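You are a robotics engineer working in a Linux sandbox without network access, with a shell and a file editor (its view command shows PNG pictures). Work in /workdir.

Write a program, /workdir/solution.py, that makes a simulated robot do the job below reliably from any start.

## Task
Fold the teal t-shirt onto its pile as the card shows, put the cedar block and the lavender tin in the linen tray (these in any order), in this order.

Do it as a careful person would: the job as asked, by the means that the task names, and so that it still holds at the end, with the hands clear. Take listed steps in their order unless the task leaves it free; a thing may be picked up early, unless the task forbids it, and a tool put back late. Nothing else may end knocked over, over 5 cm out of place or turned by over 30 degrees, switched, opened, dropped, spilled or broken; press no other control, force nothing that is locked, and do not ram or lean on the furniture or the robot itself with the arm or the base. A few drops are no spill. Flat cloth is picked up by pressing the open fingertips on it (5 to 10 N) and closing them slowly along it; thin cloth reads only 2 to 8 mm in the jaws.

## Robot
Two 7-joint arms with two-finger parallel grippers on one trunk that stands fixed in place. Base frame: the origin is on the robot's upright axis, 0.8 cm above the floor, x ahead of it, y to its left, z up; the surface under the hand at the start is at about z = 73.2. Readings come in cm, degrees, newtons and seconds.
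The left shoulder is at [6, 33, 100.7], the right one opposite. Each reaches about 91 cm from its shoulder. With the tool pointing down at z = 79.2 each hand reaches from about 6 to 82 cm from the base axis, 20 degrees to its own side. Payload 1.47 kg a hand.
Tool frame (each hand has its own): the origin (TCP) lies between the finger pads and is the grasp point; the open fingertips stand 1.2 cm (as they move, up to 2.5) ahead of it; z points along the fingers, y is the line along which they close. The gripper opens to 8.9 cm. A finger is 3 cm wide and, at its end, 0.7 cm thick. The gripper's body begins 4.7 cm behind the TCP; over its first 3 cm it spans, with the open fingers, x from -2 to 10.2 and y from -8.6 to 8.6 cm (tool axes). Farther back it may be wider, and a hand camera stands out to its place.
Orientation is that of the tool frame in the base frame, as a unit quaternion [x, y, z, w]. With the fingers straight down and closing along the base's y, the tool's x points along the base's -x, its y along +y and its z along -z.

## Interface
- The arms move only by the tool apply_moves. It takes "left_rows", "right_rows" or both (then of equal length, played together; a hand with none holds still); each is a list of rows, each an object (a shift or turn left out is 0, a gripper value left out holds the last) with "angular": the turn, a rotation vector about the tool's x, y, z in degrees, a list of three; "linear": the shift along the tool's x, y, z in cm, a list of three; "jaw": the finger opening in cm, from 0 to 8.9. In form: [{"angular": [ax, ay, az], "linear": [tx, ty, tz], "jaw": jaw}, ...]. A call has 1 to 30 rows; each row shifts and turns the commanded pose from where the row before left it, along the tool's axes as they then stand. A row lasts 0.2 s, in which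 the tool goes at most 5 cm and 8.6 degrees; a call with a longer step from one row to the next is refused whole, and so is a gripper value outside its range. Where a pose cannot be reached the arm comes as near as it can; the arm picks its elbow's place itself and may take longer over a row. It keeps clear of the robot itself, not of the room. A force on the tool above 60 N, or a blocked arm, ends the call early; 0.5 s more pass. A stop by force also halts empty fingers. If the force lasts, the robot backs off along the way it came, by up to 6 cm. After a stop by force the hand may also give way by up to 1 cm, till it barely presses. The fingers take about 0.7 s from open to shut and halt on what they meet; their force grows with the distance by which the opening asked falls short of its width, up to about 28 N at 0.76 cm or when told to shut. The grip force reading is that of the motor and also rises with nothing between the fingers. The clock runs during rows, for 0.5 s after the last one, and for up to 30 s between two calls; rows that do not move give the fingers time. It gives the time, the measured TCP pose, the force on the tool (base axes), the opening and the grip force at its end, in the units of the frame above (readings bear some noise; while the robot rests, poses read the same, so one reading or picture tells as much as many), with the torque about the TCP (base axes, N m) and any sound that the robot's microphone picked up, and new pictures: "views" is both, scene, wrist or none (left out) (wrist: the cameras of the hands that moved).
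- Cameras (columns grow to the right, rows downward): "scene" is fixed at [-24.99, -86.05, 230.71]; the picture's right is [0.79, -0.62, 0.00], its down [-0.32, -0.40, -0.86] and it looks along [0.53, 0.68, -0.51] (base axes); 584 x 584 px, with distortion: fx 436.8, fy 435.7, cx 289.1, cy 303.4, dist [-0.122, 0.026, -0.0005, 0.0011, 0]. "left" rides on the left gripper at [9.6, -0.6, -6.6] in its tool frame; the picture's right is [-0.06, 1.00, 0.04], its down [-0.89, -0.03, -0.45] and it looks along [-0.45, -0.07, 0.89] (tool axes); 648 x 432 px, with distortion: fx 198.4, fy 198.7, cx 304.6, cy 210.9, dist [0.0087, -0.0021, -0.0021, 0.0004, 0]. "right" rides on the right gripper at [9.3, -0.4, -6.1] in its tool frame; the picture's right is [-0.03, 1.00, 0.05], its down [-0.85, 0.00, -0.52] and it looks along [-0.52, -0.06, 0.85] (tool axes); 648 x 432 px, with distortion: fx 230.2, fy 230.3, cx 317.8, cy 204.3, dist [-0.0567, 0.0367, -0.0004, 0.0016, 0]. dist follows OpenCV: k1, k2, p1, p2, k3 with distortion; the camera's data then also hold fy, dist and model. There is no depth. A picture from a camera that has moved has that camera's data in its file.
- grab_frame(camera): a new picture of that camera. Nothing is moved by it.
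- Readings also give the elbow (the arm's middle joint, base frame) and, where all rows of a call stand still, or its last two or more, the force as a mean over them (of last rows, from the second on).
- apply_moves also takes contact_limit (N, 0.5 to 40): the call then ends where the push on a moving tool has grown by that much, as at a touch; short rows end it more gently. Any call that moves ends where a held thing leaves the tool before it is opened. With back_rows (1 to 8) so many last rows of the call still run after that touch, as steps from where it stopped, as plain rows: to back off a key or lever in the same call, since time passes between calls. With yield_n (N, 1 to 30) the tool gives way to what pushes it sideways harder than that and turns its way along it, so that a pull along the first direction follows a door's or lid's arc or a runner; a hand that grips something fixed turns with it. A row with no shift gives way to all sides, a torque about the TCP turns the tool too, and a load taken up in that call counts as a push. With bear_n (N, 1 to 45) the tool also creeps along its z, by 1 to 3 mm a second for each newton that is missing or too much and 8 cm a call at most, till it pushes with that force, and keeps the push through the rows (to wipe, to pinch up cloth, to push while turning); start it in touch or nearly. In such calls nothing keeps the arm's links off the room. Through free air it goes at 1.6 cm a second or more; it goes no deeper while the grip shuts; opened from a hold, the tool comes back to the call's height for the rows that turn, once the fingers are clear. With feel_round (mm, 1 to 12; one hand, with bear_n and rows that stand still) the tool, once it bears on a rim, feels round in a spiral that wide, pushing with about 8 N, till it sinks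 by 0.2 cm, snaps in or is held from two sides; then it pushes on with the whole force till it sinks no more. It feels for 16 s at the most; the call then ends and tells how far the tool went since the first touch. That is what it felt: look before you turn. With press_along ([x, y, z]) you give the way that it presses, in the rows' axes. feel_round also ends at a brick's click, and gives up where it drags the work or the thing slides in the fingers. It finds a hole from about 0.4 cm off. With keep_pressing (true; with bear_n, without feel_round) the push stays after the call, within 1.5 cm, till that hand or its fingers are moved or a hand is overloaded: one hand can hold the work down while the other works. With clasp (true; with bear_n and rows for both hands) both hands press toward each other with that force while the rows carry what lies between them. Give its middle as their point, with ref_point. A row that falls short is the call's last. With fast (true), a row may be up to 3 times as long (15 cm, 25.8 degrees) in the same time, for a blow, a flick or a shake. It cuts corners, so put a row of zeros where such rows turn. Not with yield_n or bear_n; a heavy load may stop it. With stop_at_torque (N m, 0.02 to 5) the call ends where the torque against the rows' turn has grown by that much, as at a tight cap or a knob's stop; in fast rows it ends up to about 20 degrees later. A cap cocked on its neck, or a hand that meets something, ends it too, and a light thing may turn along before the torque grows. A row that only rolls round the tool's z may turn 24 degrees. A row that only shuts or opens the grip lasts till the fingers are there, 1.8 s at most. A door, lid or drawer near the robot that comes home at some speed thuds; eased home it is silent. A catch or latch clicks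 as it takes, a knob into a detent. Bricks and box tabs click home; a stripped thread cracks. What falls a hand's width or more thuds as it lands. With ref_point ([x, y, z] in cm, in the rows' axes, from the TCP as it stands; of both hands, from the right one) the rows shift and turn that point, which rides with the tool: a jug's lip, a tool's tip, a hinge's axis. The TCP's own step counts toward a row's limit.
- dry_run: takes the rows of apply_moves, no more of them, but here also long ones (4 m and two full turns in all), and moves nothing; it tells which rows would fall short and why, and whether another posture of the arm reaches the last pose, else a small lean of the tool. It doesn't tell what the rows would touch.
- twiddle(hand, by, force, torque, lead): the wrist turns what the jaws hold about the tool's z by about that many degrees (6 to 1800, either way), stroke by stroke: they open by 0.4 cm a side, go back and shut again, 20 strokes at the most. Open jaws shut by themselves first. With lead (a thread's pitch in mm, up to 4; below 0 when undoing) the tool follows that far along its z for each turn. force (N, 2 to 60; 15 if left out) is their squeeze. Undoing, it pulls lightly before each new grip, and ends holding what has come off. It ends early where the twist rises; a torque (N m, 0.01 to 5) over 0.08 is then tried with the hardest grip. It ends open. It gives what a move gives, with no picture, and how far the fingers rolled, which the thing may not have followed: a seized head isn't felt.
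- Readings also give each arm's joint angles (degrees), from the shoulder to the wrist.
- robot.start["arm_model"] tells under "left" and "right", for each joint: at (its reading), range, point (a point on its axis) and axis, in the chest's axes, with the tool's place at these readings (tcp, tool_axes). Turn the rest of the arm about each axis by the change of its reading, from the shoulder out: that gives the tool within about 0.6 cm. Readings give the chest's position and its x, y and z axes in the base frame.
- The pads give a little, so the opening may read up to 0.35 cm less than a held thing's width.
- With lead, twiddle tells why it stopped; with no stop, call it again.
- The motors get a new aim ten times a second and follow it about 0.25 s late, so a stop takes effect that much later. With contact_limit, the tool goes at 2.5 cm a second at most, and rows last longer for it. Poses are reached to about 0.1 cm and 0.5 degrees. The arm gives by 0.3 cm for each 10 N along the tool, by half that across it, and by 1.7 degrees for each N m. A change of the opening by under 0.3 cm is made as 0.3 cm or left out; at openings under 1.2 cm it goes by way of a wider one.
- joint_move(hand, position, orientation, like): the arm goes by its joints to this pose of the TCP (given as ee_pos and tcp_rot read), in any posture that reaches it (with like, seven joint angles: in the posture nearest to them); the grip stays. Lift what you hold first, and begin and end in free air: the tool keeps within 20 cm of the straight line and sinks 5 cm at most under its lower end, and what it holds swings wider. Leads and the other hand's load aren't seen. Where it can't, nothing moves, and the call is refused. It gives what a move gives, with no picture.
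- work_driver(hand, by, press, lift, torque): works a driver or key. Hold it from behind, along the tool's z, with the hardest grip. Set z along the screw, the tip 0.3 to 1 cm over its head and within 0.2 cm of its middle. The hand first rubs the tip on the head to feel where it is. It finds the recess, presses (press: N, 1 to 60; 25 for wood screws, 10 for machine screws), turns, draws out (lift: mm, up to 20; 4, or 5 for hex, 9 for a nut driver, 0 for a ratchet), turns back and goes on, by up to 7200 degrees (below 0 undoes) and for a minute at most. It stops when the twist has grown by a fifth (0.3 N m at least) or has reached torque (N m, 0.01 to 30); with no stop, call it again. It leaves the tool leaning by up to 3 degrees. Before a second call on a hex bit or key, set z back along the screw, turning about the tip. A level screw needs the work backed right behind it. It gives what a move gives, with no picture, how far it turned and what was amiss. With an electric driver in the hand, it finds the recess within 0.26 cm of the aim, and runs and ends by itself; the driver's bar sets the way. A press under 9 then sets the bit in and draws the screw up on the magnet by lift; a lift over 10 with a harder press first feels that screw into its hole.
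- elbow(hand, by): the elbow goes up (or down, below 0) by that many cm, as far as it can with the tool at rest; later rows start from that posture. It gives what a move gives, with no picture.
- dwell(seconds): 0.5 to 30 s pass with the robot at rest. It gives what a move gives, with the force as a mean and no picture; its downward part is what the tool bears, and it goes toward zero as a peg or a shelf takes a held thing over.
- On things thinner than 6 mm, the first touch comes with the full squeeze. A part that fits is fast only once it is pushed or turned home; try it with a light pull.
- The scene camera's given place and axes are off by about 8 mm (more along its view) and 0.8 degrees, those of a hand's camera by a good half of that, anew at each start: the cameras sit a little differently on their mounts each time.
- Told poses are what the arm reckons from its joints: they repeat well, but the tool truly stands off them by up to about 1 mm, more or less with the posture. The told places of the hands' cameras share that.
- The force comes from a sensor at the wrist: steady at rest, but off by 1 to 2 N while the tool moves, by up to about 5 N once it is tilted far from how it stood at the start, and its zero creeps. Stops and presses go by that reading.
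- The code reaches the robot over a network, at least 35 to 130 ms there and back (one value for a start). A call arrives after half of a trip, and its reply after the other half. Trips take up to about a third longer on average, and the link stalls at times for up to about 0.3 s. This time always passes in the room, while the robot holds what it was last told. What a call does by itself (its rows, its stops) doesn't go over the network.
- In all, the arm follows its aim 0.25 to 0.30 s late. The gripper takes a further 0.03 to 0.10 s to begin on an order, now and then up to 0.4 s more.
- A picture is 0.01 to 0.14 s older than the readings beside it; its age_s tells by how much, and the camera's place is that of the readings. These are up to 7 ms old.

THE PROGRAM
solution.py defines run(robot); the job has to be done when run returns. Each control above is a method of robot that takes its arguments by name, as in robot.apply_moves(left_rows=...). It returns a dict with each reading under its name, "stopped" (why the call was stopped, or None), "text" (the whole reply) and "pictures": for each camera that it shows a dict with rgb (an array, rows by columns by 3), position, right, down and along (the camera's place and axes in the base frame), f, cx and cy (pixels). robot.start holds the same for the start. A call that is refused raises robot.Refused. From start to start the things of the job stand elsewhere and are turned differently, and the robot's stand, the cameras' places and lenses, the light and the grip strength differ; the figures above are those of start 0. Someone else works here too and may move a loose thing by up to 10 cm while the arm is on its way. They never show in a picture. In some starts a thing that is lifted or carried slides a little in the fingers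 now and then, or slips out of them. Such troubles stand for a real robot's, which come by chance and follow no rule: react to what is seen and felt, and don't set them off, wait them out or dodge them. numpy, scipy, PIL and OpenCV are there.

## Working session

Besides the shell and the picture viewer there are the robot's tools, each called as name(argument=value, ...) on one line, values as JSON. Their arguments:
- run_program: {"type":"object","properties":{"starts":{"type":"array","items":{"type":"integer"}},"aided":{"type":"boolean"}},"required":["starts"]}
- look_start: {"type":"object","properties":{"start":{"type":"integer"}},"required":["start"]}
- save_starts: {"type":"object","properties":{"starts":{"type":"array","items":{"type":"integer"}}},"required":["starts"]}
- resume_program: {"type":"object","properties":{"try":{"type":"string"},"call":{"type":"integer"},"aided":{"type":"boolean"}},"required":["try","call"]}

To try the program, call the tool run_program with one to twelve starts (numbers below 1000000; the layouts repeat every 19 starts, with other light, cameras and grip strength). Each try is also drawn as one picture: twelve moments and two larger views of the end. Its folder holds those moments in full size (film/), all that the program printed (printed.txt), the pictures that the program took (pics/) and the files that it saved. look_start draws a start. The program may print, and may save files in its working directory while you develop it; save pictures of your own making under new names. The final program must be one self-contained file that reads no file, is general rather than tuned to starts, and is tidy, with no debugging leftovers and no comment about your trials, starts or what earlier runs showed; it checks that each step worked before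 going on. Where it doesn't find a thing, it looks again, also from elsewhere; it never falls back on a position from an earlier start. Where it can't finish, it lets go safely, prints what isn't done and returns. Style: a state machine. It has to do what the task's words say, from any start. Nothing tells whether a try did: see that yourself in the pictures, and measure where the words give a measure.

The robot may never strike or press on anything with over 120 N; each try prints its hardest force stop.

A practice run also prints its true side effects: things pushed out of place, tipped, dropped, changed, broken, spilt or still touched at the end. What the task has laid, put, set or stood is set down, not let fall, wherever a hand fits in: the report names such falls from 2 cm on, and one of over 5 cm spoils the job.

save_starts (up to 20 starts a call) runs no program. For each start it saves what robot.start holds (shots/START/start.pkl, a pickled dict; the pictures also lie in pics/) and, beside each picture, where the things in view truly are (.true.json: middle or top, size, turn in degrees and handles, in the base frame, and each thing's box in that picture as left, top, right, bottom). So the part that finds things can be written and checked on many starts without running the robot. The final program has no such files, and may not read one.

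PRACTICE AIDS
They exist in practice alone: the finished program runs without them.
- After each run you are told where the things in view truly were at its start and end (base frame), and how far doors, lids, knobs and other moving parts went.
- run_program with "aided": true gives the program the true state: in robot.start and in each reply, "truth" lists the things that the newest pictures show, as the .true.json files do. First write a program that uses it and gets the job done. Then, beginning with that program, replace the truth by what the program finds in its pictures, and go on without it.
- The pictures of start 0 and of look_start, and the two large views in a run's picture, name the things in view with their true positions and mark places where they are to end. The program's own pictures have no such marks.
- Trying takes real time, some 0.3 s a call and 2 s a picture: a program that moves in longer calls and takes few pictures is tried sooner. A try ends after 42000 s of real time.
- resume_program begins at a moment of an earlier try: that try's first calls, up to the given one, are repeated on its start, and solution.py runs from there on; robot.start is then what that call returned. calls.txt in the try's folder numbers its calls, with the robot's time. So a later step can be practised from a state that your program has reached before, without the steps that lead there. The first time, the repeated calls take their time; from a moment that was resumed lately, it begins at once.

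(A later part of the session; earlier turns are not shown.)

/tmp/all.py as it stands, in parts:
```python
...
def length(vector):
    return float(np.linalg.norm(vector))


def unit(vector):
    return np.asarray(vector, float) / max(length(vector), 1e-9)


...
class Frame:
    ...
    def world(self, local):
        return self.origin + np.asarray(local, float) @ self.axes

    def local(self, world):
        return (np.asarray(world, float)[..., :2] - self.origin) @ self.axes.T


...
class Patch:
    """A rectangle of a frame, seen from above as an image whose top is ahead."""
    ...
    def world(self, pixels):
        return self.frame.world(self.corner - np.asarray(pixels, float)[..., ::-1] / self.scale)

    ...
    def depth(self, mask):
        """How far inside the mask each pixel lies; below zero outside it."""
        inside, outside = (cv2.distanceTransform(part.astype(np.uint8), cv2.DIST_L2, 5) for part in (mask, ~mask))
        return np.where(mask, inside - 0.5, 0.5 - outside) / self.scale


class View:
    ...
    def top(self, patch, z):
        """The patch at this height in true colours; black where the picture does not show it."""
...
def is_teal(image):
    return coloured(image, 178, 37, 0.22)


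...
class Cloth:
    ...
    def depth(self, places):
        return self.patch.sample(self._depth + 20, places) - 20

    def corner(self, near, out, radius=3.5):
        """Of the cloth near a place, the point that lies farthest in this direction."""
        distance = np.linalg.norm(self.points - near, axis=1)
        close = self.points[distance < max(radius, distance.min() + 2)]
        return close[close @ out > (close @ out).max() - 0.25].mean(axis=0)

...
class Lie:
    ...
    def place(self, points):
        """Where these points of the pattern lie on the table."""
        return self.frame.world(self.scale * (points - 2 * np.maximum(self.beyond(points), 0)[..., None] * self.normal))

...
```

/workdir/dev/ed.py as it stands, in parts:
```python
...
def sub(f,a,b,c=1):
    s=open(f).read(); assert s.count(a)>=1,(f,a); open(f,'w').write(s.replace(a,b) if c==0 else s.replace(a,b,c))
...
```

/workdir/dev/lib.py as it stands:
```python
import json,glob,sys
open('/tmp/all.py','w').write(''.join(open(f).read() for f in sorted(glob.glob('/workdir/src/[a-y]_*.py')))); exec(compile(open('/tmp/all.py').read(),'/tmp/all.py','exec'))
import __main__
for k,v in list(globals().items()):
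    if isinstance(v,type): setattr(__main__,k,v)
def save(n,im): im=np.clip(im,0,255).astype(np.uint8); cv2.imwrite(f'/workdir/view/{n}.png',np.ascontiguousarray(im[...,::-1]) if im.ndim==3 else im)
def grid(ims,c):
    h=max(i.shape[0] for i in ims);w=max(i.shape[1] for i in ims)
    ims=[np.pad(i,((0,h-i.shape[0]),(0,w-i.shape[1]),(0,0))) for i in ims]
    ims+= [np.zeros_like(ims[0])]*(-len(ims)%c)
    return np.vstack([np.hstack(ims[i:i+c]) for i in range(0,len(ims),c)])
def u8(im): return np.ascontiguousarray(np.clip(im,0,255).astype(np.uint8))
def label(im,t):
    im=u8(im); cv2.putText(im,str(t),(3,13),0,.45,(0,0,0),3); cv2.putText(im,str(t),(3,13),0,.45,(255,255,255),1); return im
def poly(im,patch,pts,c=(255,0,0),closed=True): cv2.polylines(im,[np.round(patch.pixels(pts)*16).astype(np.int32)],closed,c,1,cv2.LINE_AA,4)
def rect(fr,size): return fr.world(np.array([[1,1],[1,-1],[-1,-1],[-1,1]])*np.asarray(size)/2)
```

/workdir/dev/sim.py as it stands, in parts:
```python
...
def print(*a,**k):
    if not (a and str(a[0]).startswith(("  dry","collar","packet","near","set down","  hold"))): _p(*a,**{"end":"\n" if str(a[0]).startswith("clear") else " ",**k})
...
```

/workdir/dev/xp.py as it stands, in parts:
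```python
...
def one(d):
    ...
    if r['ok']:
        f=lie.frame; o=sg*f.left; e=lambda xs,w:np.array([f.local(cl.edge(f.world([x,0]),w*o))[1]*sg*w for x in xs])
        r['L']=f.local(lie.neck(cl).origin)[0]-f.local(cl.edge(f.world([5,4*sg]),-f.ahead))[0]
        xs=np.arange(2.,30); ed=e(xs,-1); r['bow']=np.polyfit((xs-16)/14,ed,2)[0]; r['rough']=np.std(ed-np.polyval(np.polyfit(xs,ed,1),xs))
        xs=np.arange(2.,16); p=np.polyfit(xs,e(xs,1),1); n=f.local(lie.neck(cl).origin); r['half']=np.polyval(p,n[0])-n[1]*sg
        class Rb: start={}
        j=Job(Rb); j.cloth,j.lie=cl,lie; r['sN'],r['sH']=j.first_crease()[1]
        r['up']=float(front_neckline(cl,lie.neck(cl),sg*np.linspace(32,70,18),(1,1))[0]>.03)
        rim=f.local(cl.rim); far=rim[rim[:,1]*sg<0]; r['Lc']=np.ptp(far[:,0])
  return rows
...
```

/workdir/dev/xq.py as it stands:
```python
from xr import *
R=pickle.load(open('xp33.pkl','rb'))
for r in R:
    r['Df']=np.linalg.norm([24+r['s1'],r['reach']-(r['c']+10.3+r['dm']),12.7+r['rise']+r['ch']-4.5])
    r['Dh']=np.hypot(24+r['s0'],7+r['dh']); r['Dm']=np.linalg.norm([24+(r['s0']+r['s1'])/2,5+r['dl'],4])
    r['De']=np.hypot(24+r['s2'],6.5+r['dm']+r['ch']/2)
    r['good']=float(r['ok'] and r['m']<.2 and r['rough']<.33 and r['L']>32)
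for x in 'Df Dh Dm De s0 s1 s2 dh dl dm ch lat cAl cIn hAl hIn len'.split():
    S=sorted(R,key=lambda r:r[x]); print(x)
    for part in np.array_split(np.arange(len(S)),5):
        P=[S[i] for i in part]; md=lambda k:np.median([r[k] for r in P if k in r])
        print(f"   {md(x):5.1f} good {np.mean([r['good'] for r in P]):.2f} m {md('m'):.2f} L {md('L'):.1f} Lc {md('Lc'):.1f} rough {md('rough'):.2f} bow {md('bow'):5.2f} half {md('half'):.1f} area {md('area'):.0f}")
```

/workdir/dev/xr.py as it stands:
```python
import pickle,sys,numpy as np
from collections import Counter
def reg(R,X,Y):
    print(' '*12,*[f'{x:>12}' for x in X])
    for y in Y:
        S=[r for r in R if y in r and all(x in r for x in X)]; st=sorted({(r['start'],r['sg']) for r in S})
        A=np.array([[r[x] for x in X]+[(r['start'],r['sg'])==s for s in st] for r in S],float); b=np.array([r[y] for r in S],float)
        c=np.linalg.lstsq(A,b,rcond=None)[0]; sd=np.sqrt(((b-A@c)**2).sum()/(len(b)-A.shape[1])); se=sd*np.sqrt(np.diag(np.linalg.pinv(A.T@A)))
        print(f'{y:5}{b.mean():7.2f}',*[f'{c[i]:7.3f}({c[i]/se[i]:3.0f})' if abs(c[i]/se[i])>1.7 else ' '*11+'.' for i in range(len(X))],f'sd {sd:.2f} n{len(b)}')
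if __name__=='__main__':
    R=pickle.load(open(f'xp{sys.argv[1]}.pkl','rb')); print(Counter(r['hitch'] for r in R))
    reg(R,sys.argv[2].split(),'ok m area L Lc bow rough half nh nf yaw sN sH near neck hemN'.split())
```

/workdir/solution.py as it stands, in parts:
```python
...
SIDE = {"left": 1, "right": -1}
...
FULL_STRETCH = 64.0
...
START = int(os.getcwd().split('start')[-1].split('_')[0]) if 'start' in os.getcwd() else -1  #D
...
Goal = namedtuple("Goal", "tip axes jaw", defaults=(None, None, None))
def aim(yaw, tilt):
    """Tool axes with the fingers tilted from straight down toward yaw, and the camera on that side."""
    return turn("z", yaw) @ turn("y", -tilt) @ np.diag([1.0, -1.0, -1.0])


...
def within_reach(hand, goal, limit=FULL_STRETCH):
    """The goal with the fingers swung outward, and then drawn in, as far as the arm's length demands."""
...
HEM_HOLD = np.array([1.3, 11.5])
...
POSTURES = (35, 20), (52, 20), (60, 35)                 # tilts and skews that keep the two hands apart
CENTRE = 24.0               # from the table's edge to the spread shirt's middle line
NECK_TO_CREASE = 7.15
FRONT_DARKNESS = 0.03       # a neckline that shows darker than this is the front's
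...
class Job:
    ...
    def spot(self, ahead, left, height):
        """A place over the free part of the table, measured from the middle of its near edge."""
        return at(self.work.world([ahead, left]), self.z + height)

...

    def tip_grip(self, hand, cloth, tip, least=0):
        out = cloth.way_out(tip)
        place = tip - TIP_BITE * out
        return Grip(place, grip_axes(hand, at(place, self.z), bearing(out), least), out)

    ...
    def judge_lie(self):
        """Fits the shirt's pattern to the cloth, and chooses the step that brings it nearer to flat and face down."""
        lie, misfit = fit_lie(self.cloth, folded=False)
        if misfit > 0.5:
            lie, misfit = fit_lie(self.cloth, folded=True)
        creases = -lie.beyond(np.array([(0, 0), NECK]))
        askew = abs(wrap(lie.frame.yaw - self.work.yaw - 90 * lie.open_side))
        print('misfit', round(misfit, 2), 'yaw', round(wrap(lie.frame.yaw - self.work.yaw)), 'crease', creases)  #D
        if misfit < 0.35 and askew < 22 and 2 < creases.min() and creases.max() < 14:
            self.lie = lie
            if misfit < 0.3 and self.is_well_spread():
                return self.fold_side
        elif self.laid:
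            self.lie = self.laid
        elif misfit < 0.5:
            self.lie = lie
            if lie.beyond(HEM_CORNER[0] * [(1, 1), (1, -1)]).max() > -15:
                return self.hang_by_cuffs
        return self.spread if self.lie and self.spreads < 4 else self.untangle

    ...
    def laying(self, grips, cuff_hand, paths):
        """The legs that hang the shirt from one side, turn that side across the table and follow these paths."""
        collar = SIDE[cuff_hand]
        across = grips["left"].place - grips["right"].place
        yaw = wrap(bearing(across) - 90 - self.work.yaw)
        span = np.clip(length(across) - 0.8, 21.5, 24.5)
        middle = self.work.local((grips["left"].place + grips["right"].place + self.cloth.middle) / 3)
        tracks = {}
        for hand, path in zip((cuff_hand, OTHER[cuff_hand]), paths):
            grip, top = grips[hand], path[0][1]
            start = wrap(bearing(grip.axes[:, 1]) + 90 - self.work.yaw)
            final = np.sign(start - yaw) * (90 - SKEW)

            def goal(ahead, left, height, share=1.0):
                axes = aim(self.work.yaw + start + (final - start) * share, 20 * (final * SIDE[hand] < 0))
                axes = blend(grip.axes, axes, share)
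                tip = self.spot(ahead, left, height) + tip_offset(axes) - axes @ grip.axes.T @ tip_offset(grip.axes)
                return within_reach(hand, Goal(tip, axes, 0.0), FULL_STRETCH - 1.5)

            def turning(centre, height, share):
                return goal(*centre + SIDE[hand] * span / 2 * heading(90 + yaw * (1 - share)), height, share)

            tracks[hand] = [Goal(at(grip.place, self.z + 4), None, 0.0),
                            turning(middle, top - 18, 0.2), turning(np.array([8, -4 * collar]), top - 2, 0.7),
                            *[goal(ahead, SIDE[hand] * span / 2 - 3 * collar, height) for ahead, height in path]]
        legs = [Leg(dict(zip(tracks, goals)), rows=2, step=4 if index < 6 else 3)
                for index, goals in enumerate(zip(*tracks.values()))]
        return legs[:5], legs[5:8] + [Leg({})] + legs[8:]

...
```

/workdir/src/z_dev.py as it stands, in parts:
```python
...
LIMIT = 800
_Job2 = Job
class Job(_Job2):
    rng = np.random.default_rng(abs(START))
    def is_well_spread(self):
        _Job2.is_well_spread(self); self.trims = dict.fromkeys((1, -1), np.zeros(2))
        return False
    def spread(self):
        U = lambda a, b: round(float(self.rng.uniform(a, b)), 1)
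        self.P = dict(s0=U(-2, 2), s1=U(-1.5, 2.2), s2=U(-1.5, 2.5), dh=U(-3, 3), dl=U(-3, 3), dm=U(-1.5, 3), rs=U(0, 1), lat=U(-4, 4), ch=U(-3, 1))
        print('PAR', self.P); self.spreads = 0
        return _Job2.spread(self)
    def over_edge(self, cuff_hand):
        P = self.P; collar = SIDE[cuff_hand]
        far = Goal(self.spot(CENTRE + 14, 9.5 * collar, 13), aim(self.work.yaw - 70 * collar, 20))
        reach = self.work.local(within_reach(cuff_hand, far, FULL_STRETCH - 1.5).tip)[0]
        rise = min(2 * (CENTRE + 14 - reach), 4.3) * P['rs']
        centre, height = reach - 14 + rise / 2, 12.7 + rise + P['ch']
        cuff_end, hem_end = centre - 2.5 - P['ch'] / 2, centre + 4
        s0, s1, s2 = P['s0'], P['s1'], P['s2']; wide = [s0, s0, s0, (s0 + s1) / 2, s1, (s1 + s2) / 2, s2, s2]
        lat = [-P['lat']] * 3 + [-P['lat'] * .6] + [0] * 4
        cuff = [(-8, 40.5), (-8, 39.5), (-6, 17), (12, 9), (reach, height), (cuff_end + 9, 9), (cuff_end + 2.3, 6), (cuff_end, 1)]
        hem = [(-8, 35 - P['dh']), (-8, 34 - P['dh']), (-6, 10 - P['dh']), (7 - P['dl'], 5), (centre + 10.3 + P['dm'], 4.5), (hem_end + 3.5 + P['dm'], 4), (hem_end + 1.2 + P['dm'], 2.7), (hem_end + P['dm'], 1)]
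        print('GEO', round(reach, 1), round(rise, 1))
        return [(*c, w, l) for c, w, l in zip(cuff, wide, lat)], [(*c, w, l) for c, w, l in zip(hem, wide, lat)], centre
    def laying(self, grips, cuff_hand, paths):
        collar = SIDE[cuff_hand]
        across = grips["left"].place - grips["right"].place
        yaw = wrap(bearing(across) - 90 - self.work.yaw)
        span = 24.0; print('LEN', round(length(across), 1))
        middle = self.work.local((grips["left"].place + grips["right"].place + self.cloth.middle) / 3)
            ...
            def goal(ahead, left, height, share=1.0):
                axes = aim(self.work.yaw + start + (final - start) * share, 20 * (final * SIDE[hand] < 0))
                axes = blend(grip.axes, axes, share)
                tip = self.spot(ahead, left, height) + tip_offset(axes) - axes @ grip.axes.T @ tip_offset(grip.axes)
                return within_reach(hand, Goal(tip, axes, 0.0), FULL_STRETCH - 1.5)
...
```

```bash
cd /workdir/dev; cat >> xq.py <<'EOF'
def fit(S,X,y):
    S=[r for r in S if y in r]; A=np.array([[r[x] for x in X]+[1] for r in S],float); b=np.array([r[y] for r in S]); w=np.ones(len(b))
    for _ in range(20):
        c=np.linalg.lstsq(A*w[:,None],b*w,rcond=None)[0]; e=b-A@c; s=1.48*np.median(abs(e)); w=1/np.sqrt(1+(e/2/s)**2)
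    print(f'{y:6}',*[f'{x} {v:.2f}' for x,v in zip(X+['1'],c)],f'mad {s:.2f} n{len(b)}')
for r in R:
    r['R']=r['reach']-38; r['H']=r['rise']+r['ch']; r['nk']=r['neck']+r['c']; r['hn']=r['hemN']+r['c']; r['HA']=r['c']+r['dm']-24; r['CE']=r['c']-24-r['ch']/2
S=[r for r in R if r['ok'] and r['Df']<25.6]
print('======')
for y in 'nk','near','hn','yaw','m','L': fit(S,['R','H','s1','HA'],y)
for y in 'sN','sH': fit(S,['R','H','s1','HA','CE','s2'],y)
for kind,f in ('re',lambda r:abs(r['askew'])<40),('flip',lambda r:r['askew']*r['sg']<=-40),('non',lambda r:r['askew']*r['sg']>=40):
    P=[r for r in R if f(r)]; Q=[r for r in P if r['Df']<25.3]; md=lambda k:np.median([r[k] for r in Q if k in r])
    print(kind,len(P),len(Q),np.mean([r['good'] for r in Q]),*[f'{k} {md(k):.2f}' for k in 'm L len cAl cIn hAl hIn sN sH'.split()])
nx={(r['start'],r['k0']) for r in R}
print(sorted((round(r['near'],1),(r['start'],r['k']) in nx) for r in R)[:40])
for s in sorted({r['start'] for r in R}):
    Q=[r for r in R if r['start']==s and r['Df']<25.3]; print(s,len(Q),np.round([r['m'] for r in Q],2),{(r['sg'],r['reach']) for r in Q})
EOF
python3 xq.py | sed -n '/=====/,$p' | sed 's/np.float64//g'; grep -h Hitch ../runs/033_*/printed.txt | sort | uniq -c
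```

```text
======
nk     R 1.29 H 1.20 s1 0.15 HA -0.20 1 26.35 mad 1.92 n121
near   R 0.88 H 0.86 s1 0.41 HA 0.19 1 5.96 mad 1.23 n121
hn     R -0.17 H 0.02 s1 0.69 HA 1.34 1 15.88 mad 2.77 n121
yaw    R -2.23 H -1.92 s1 1.30 HA 2.60 1 3.91 mad 5.71 n121
m      R 0.00 H 0.01 s1 0.01 HA 0.01 1 0.19 mad 0.08 n121
L      R -0.01 H -0.09 s1 -0.27 HA -0.02 1 32.48 mad 0.60 n121
sN     R -0.66 H -0.59 s1 0.12 HA -0.04 CE 0.64 s2 -0.21 1 0.07 mad 1.38 n121
sH     R -0.26 H 0.13 s1 -0.22 HA -0.11 CE 0.51 s2 -0.08 1 -1.36 mad 1.50 n121
re 236 93 0.6129032258064516 m 0.16 L 32.88 len 24.65 cAl 1.45 cIn 1.44 hAl 1.38 hIn 1.90 sN 0.86 sH -1.15
flip 19 4 0.75 m 0.10 L 33.04 len 23.59 cAl 1.06 cIn 0.66 hAl 1.59 hIn 1.53 sN 1.20 sH 0.45
non 20 5 0.2 m 0.18 L 31.60 len 23.28 cAl 1.57 cIn 1.35 hAl 0.87 hIn 1.33 sN 1.37 sH -2.95
[((-0.4), True), ((0.2), True), ((1.2), True), ((1.2), True), ((1.4), False), ((1.4), True), ((1.6), True), ((1.8), False), ((1.8), True), ((1.8), True), ((1.8), True), ((1.8), True), ((2.0), True), ((2.0), True), ((2.0), True), ((2.2), True), ((2.4), True), ((2.4), True), ((2.4), True), ((2.4), True), ((2.6), True), ((2.6), True), ((2.6), True), ((2.6), True), ((2.6), True), ((2.6), True), ((2.8), False), ((2.8), True), ((2.8), True), ((2.8), True), ((2.8), True), ((2.8), True), ((2.8), True), ((3.0), True), ((3.0), True), ((3.0), True), ((3.0), True), ((3.0), True), ((3.2), True), ((3.2), True)]
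380 13 [0.1  0.18 0.25 0.18 0.42 0.28 0.28 0.23 0.54 0.42 0.17 0.11 0.14] {(1, 38.0), (-1, 38.0)}
381 14 [0.1  0.14 0.1  0.22 0.16 0.13 0.24 0.1  0.23 0.09 0.21 0.15 0.19 0.2 ] {(-1, 38.0)}
383 5 [0.15 0.18 0.15 0.14 0.14] {(-1, 36.9)}
385 4 [0.15 0.12 0.56 0.13] {(-1, 36.3), (1, 38.0)}
386 8 [0.12 0.11 0.22 0.09 0.12 0.16 0.13 0.33] {(-1, 34.6)}
387 5 [0.09 0.11 0.16 0.16 0.4 ] {(1, 38.0)}
389 9 [0.13 0.19 0.18 0.26 0.1  0.18 0.13 0.13 0.12] {(1, 38.0)}
390 16 [0.09 0.09 0.3  0.25 0.09 0.12 0.2  0.08 0.18 0.16 0.13 0.19 0.11 0.19
 0.11 0.18] {(1, 38.0)}
399 5 [0.15 0.15 0.29 0.31 0.12] {(-1, 38.0)}
402 11 [0.09 0.18 0.11 0.16 0.08 0.23 0.08 0.16 0.18 0.13 0.42] {(-1, 36.9)}
404 11 [0.09 0.09 0.36 0.25 0.17 0.08 0.17 0.27 0.11 0.32 0.26] {(-1, 36.3), (1, 38.0)}
405 1 [0.33] {(-1, 33.7)}
      1 Hitch in untangle: no two far tips were found
```

```bash
cd /workdir/dev; cat > xv.py <<'EOF'
"""xv.py RUN 'filter' cols scale"""
from kv import *
R=pickle.load(open(f'xp{int(sys.argv[1])}.pkl','rb')); ims=[]
for r in R:
    if 'Df' not in r and 'dm' in r: r['Df']=np.linalg.norm([24+r['s1'],r['reach']-(r['c']+10.3+r['dm']),12.7+r['rise']+r['ch']-4.5])
    if r['hitch'] or not eval(sys.argv[2],{},r): continue
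    views,work,z,_=pickle.load(open(f"/workdir/runs/{int(sys.argv[1]):03d}_start{r['start']}/k{r['k']:03d}_cloth.pkl",'rb'))
    pa=Patch(work,(-2,38),(-22,22),float(sys.argv[4])); im=views[0].top(pa,z+.5)
    m=is_teal(im); g=im.mean(2); lo,hi=np.percentile(g[m],[1,97]); im=np.where(m[...,None],((g-lo)/(hi-lo)*200+30)[...,None]*[.6,1,1],im*.6)
    ims.append(label(im,f"{r['start']}/{r['k']} m{r['m']:.2f} {r.get('sN',0):.1f} {r.get('sH',0):.1f}"))
print(len(ims)); save('a',grid(ims[:42],int(sys.argv[3])))
EOF
python3 xv.py 33 "Df<25.3 and start in ('380','386','404')" 7 5.5
```

```text
32
```

View /workdir/view/a.png

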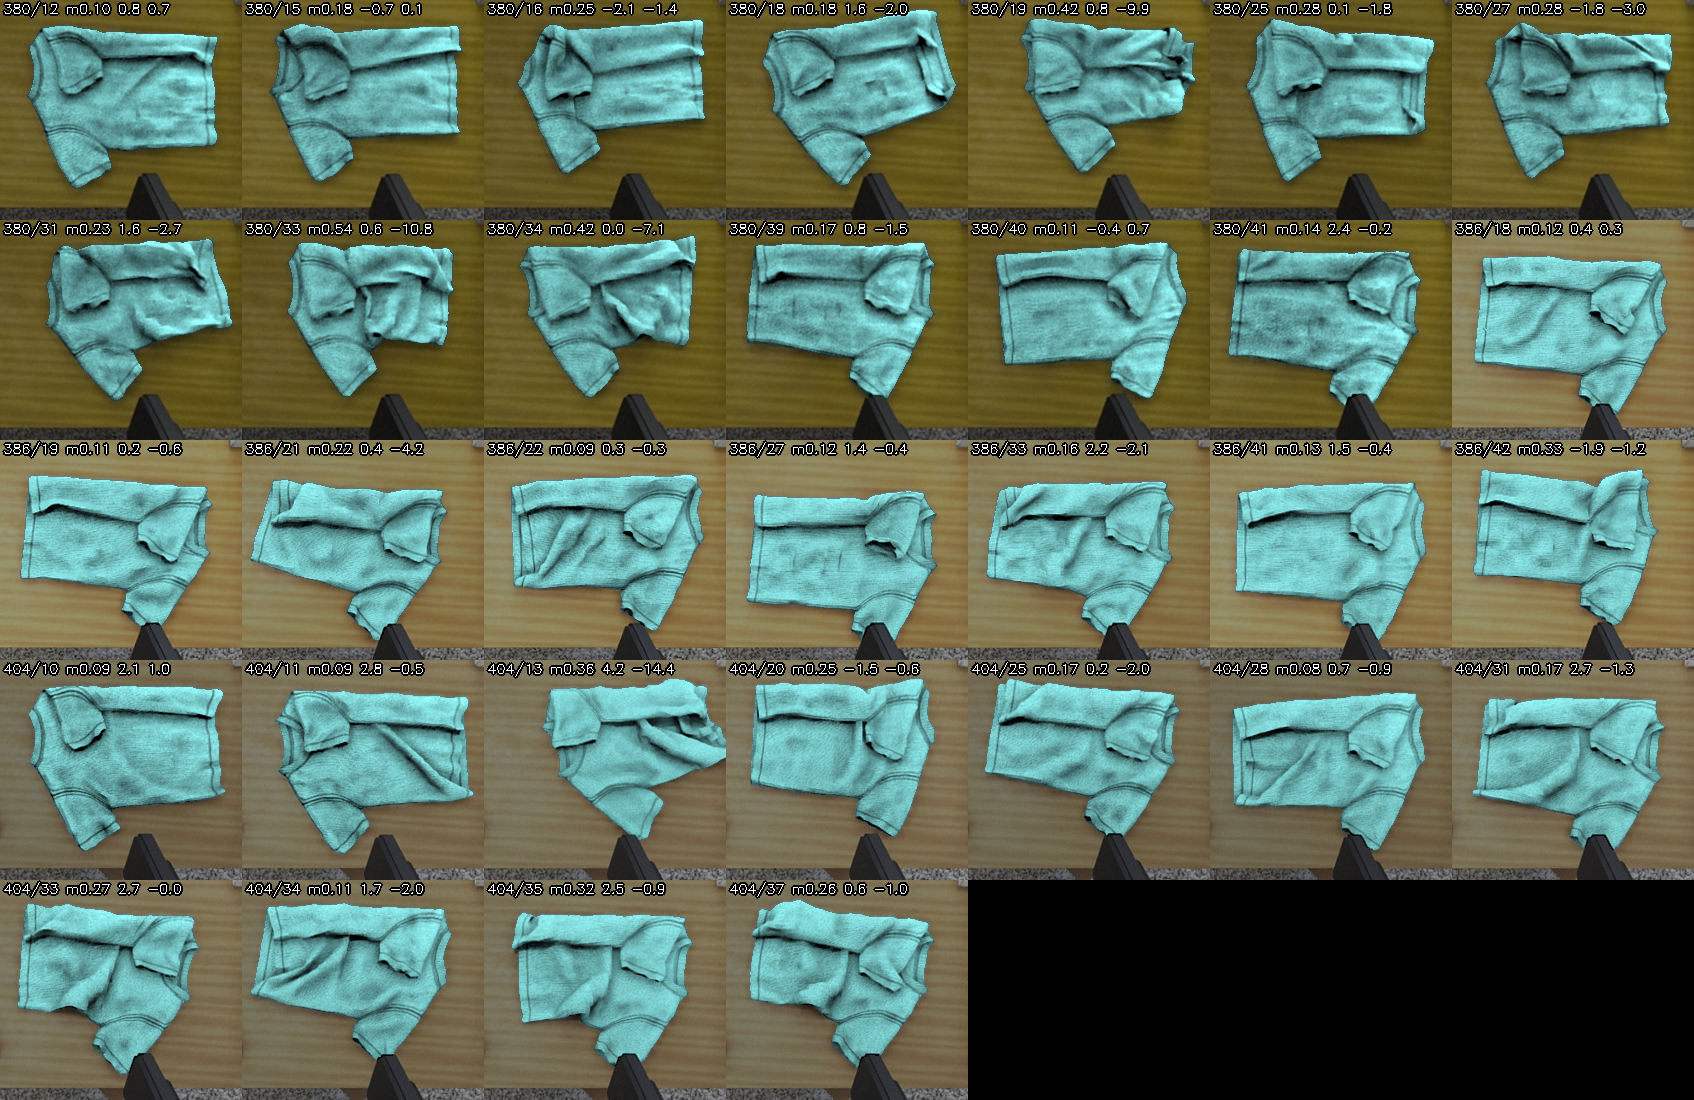

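```bash
cd /workdir/dev; python3 - <<'EOF'
s=open('xp.py').read()
s=s.replace("        rim=f.local(cl.rim); far=","""        pb=Patch(f,(2.5,17),(3.5,11.5) if sg>0 else (-11.5,-3.5),6); ins=cl.depth(pb.places)>1; G=[]
        for v in views:
            sh=cv2.GaussianBlur(np.log(v.top(pb,z+.4).mean(2)+10),(0,0),2.); G.append(np.hypot(*np.gradient(sh))*6)
        r['wr']=float(np.percentile(np.mean(G,0)[ins],93)) if ins.sum()>50 else .5
        if B_[3]: r['shear']=cl.depth(work.world(hem[0]))+0; r['cd']=length(work.world(hem[0])-cl.corner(lie.place(np.array([0,13.3*sg])),unit(o-f.ahead)))
        rim=f.local(cl.rim); far=""")
open('xp.py','w').write(s)
EOF
python3 xp.py 33; cat > xq2.py <<'EOF'
import io,contextlib
with contextlib.redirect_stdout(io.StringIO()): from xq import *
by={(r['start'],r['k']):r for r in R}
for r in R:
    p=by.get((r['start'],r['k0'])); r['pw']=min(p.get('wr',.3),.3) if p else .08; r['lead']=r['HA']-r['R']-.8*r['H']; r['wr']=min(r.get('wr',.3),.3)
    r['great']=float(r['good'] and r['wr']<.1)
print(np.percentile([r['wr'] for r in R],[10,25,50,75,90]))
print([(r['start'],r['k'],round(r['wr'],2)) for r in R if r['Df']<25.3 and r['start'] in ('380','386','404')])
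reg(R,'s0 s1 s2 dh dl dm rise lat ch pw hIn'.split(),['wr','cd','great'])
S=[r for r in R if r['pw']<.12]; print(len(S))
reg(S,'s0 s1 s2 dh dl dm rise lat ch hIn'.split(),['wr','cd','great','m','L','rough','sH'])
for lo,hi in (-2,-.5),(-.5,.8),(.8,3):
    for a,b in (-9,0),(0,1.3),(1.3,2.6),(2.6,9):
        P=[r for r in S if lo<=r['s1']<hi and a<=r['lead']<b]; md=lambda k:np.median([r[k] for r in P if k in r])
        print(f"s1 {md('s1'):4.1f} lead {md('lead'):4.1f} n{len(P):2} great {np.mean([r['great'] for r in P]):.2f} wr>.1 {np.mean([r['wr']>.1 for r in P]):.2f}",*[f'{k} {md(k):.2f}' for k in 'm L rough bow half yaw sN sH'.split()])
EOF
python3 xq2.py | sed 's/np.float64//g'
```

```text
275
[0.0879864  0.11069978 0.17288224 0.24975234 0.3       ]
[('380', 12, 0.15), ('380', 15, 0.13), ('380', 16, 0.16), ('380', 18, 0.26), ('380', 19, 0.3), ('380', 25, 0.17), ('380', 27, 0.12), ('380', 31, 0.22), ('380', 33, 0.27), ('380', 34, 0.3), ('380', 39, 0.1), ('380', 40, 0.08), ('380', 41, 0.11), ('386', 18, 0.13), ('386', 19, 0.1), ('386', 21, 0.14), ('386', 22, 0.21), ('386', 27, 0.1), ('386', 33, 0.18), ('386', 41, 0.07), ('386', 42, 0.1), ('404', 10, 0.07), ('404', 11, 0.2), ('404', 13, 0.3), ('404', 20, 0.07), ('404', 25, 0.14), ('404', 28, 0.16), ('404', 31, 0.21), ('404', 33, 0.25), ('404', 34, 0.3), ('404', 35, 0.28), ('404', 37, 0.24)]
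                       s0           s1           s2           dh           dl           dm         rise          lat           ch           pw          hIn
wr      0.18            .   0.006(  2)            .            .   0.006(  3)            .            .            .            .   0.326(  6)  -0.011( -2) sd 0.06 n275
cd      0.77            .            .            .            .            .            .            .            .            .   5.022(  7)   0.263(  4) sd 0.72 n262
great   0.09            .  -0.044( -3)  -0.031( -2)            .            .  -0.029( -2)  -0.052( -2)            .  -0.031( -2)  -0.784( -3)            . sd 0.26 n275
110
                       s0           s1           s2           dh           dl           dm         rise          lat           ch          hIn
wr      0.13            .   0.010(  2)            .            .            .            .            .            .            .            . sd 0.06 n110
cd      0.41            .            .            .            .            .            .            .            .            .            . sd 0.19 n102
great   0.20            .  -0.085( -2)            .  -0.040( -2)            .            .            .            .  -0.081( -2)            . sd 0.38 n110
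m       0.23            .   0.036(  3)            .            .            .            .   0.042(  2)            .            .            . sd 0.13 n110
L      32.36            .  -0.238( -3)            .            .            .            .  -0.282( -2)            .  -0.223( -3)            . sd 0.75 n102
rough   0.36  -0.043( -2)   0.050(  3)   0.043(  3)            .            .            .            .            .   0.041(  2)            . sd 0.18 n102
sH     -0.88            .  -0.207( -3)            .            .            .            .            .            .  -0.236( -3)  -0.887( -4) sd 0.79 n102
s1 -1.2 lead -1.0 n 9 great 0.33 wr>.1 0.67 m 0.16 L 33.28 rough 0.23 bow -0.07 half 13.83 yaw -0.72 sN -0.52 sH -0.10
s1 -1.2 lead  0.7 n11 great 0.27 wr>.1 0.64 m 0.11 L 33.07 rough 0.22 bow 0.04 half 13.86 yaw 4.32 sN 2.13 sH -0.25
s1 -1.1 lead  2.0 n 8 great 0.38 wr>.1 0.50 m 0.18 L 32.64 rough 0.29 bow 0.42 half 14.98 yaw 3.36 sN 0.66 sH -0.92
s1 -0.8 lead  3.6 n 2 great 0.00 wr>.1 0.50 m 0.18 L 33.04 rough 0.16 bow 0.05 half 13.65 yaw 13.80 sN 0.86 sH -1.48
s1  0.2 lead -0.9 n11 great 0.09 wr>.1 0.55 m 0.28 L 31.25 rough 0.45 bow 0.64 half 14.11 yaw -2.99 sN -0.73 sH -1.28
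s1 -0.1 lead  0.9 n 5 great 0.40 wr>.1 0.40 m 0.27 L 31.77 rough 0.34 bow 0.22 half 14.03 yaw 0.96 sN 0.20 sH -0.45
s1  0.2 lead  1.7 n 9 great 0.44 wr>.1 0.44 m 0.17 L 32.35 rough 0.26 bow 0.35 half 14.60 yaw 3.52 sN 0.79 sH -1.40
s1  0.4 lead  3.2 n 9 great 0.11 wr>.1 0.67 m 0.13 L 33.04 rough 0.26 bow 0.52 half 14.29 yaw 6.43 sN 0.19 sH -0.15
s1  1.5 lead -0.6 n14 great 0.00 wr>.1 0.64 m 0.25 L 32.50 rough 0.39 bow 0.74 half 15.09 yaw -3.47 sN -0.94 sH -1.10
s1  1.7 lead  0.4 n13 great 0.08 wr>.1 0.77 m 0.21 L 32.30 rough 0.41 bow 0.64 half 13.59 yaw -2.57 sN -0.10 sH -0.75
s1  1.4 lead  1.9 n11 great 0.27 wr>.1 0.55 m 0.23 L 32.53 rough 0.38 bow 0.25 half 14.07 yaw 3.94 sN -0.50 sH -0.90
s1  1.2 lead  3.0 n 8 great 0.12 wr>.1 0.62 m 0.17 L 32.93 rough 0.43 bow 0.81 half 13.93 yaw 4.27 sN 0.63 sH -1.10
```

```bash
cd /workdir/dev; cp z_dev_plain.py ../src/z_dev.py; cat > e32.py <<'EOF'
from ed import *
s=open(D).read()
a=s.index('    def over_edge'); b=s.index('    def tip_grip')
s=s[:a]+'''    def over_edge(self, cuff_hand):
        """For the cuff's and the hem's hand, the places (ahead, height) that draw the hanging shirt up over
        the table's edge and fold the held side in; and how far ahead its middle line then lies."""
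        collar = SIDE[cuff_hand]
        cuff_trim, hem_trim = self.trims[collar]
        far = Goal(self.spot(DRAW, 8.5 * collar, 12), aim(self.work.yaw - 70 * collar, 20))
        reach = self.work.local(within_reach(cuff_hand, far, FULL_STRETCH - 1.5).tip)[0]
        rise = min(0.8 * (DRAW - reach), 2.7)
        centre = reach - 15 + 0.9 * rise
        cuff_end, hem_end = centre - 2.5 + cuff_trim / 2, centre + 5.2 + hem_trim
        cuff = [(-8, 40.5), (-8, 39.5), (-6, 17), (12, 9), (reach, 11.7 + rise - cuff_trim),
                (cuff_end + 9, 9), (cuff_end + 2.3, 6), (cuff_end, 1)]
        hem = [(-8, 35), (-8, 34), (-6, 10), (8, 5), (reach - 4 + rise / 4, 4.5 + rise),
               (hem_end + 3.5, 4), (hem_end + 1.2, 2.7), (hem_end, 1)]
        print('GEO', round(reach, 1), round(rise, 1))  #D
        return cuff, hem, centre

'''+s[b:]
open(D,'w').write(s)
sub(D,"CENTRE = 24.0               # from the table's edge to the spread shirt's middle line\n",
"""DRAW = 38.0                 # how far beyond the table's edge the cuff is drawn
SPANS = 23.5, 24, 24, 23, 22.2, 23, 23.7, 23.7          # between the hands on their way; taut cloth would buckle
""")
sub(E,"        span = np.clip(length(across) - 0.8, 21.5, 24.5)\n","")
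sub(E,"goal(*centre + SIDE[hand] * span / 2 * heading","goal(*centre + SIDE[hand] * SPANS[0] / 2 * heading")
sub(E,"*[goal(ahead, SIDE[hand] * span / 2 - 3 * collar, height) for ahead, height in path]]",
"""*[goal(ahead, SIDE[hand] * span / 2 - 3 * collar, height)
                              for (ahead, height), span in zip(path, SPANS)]]""")
sub(E,"if misfit < 0.3 and self.is_well_spread():","if misfit < 0.3 and self.is_well_spread() and misfit < 0.23:")
open(Z,'a').write('''
_Job2 = Job
class Job(_Job2):
    rng = np.random.default_rng(abs(START))
    def spread(self):
        global SPANS
        U = lambda a, b: round(float(self.rng.uniform(a, b)), 1)
        P = dict(s1=U(-3.4, -1), hi=U(0, .6)); s = 24 + P['s1']
        SPANS = 23.5, 24, 24, (24 + s) / 2, s, (23.7 + s) / 2, 23.7, 23.7
        P.update({k + 'lr'[sd < 0]: round(float(v), 2) for sd in (1, -1) for k, v in zip(('ct', 'ht'), self.trims[sd])}); P['n'] = self.spreads
        print('PAR', P); HEM_HOLD[1] = 11.5 + P['hi']
        try: return _Job2.spread(self)
        finally: HEM_HOLD[1] = 11.5
''')
EOF
python3 e32.py; sh build.sh; grep -n "CENTRE\b" ../solution.py
```

```text
(no output)
```

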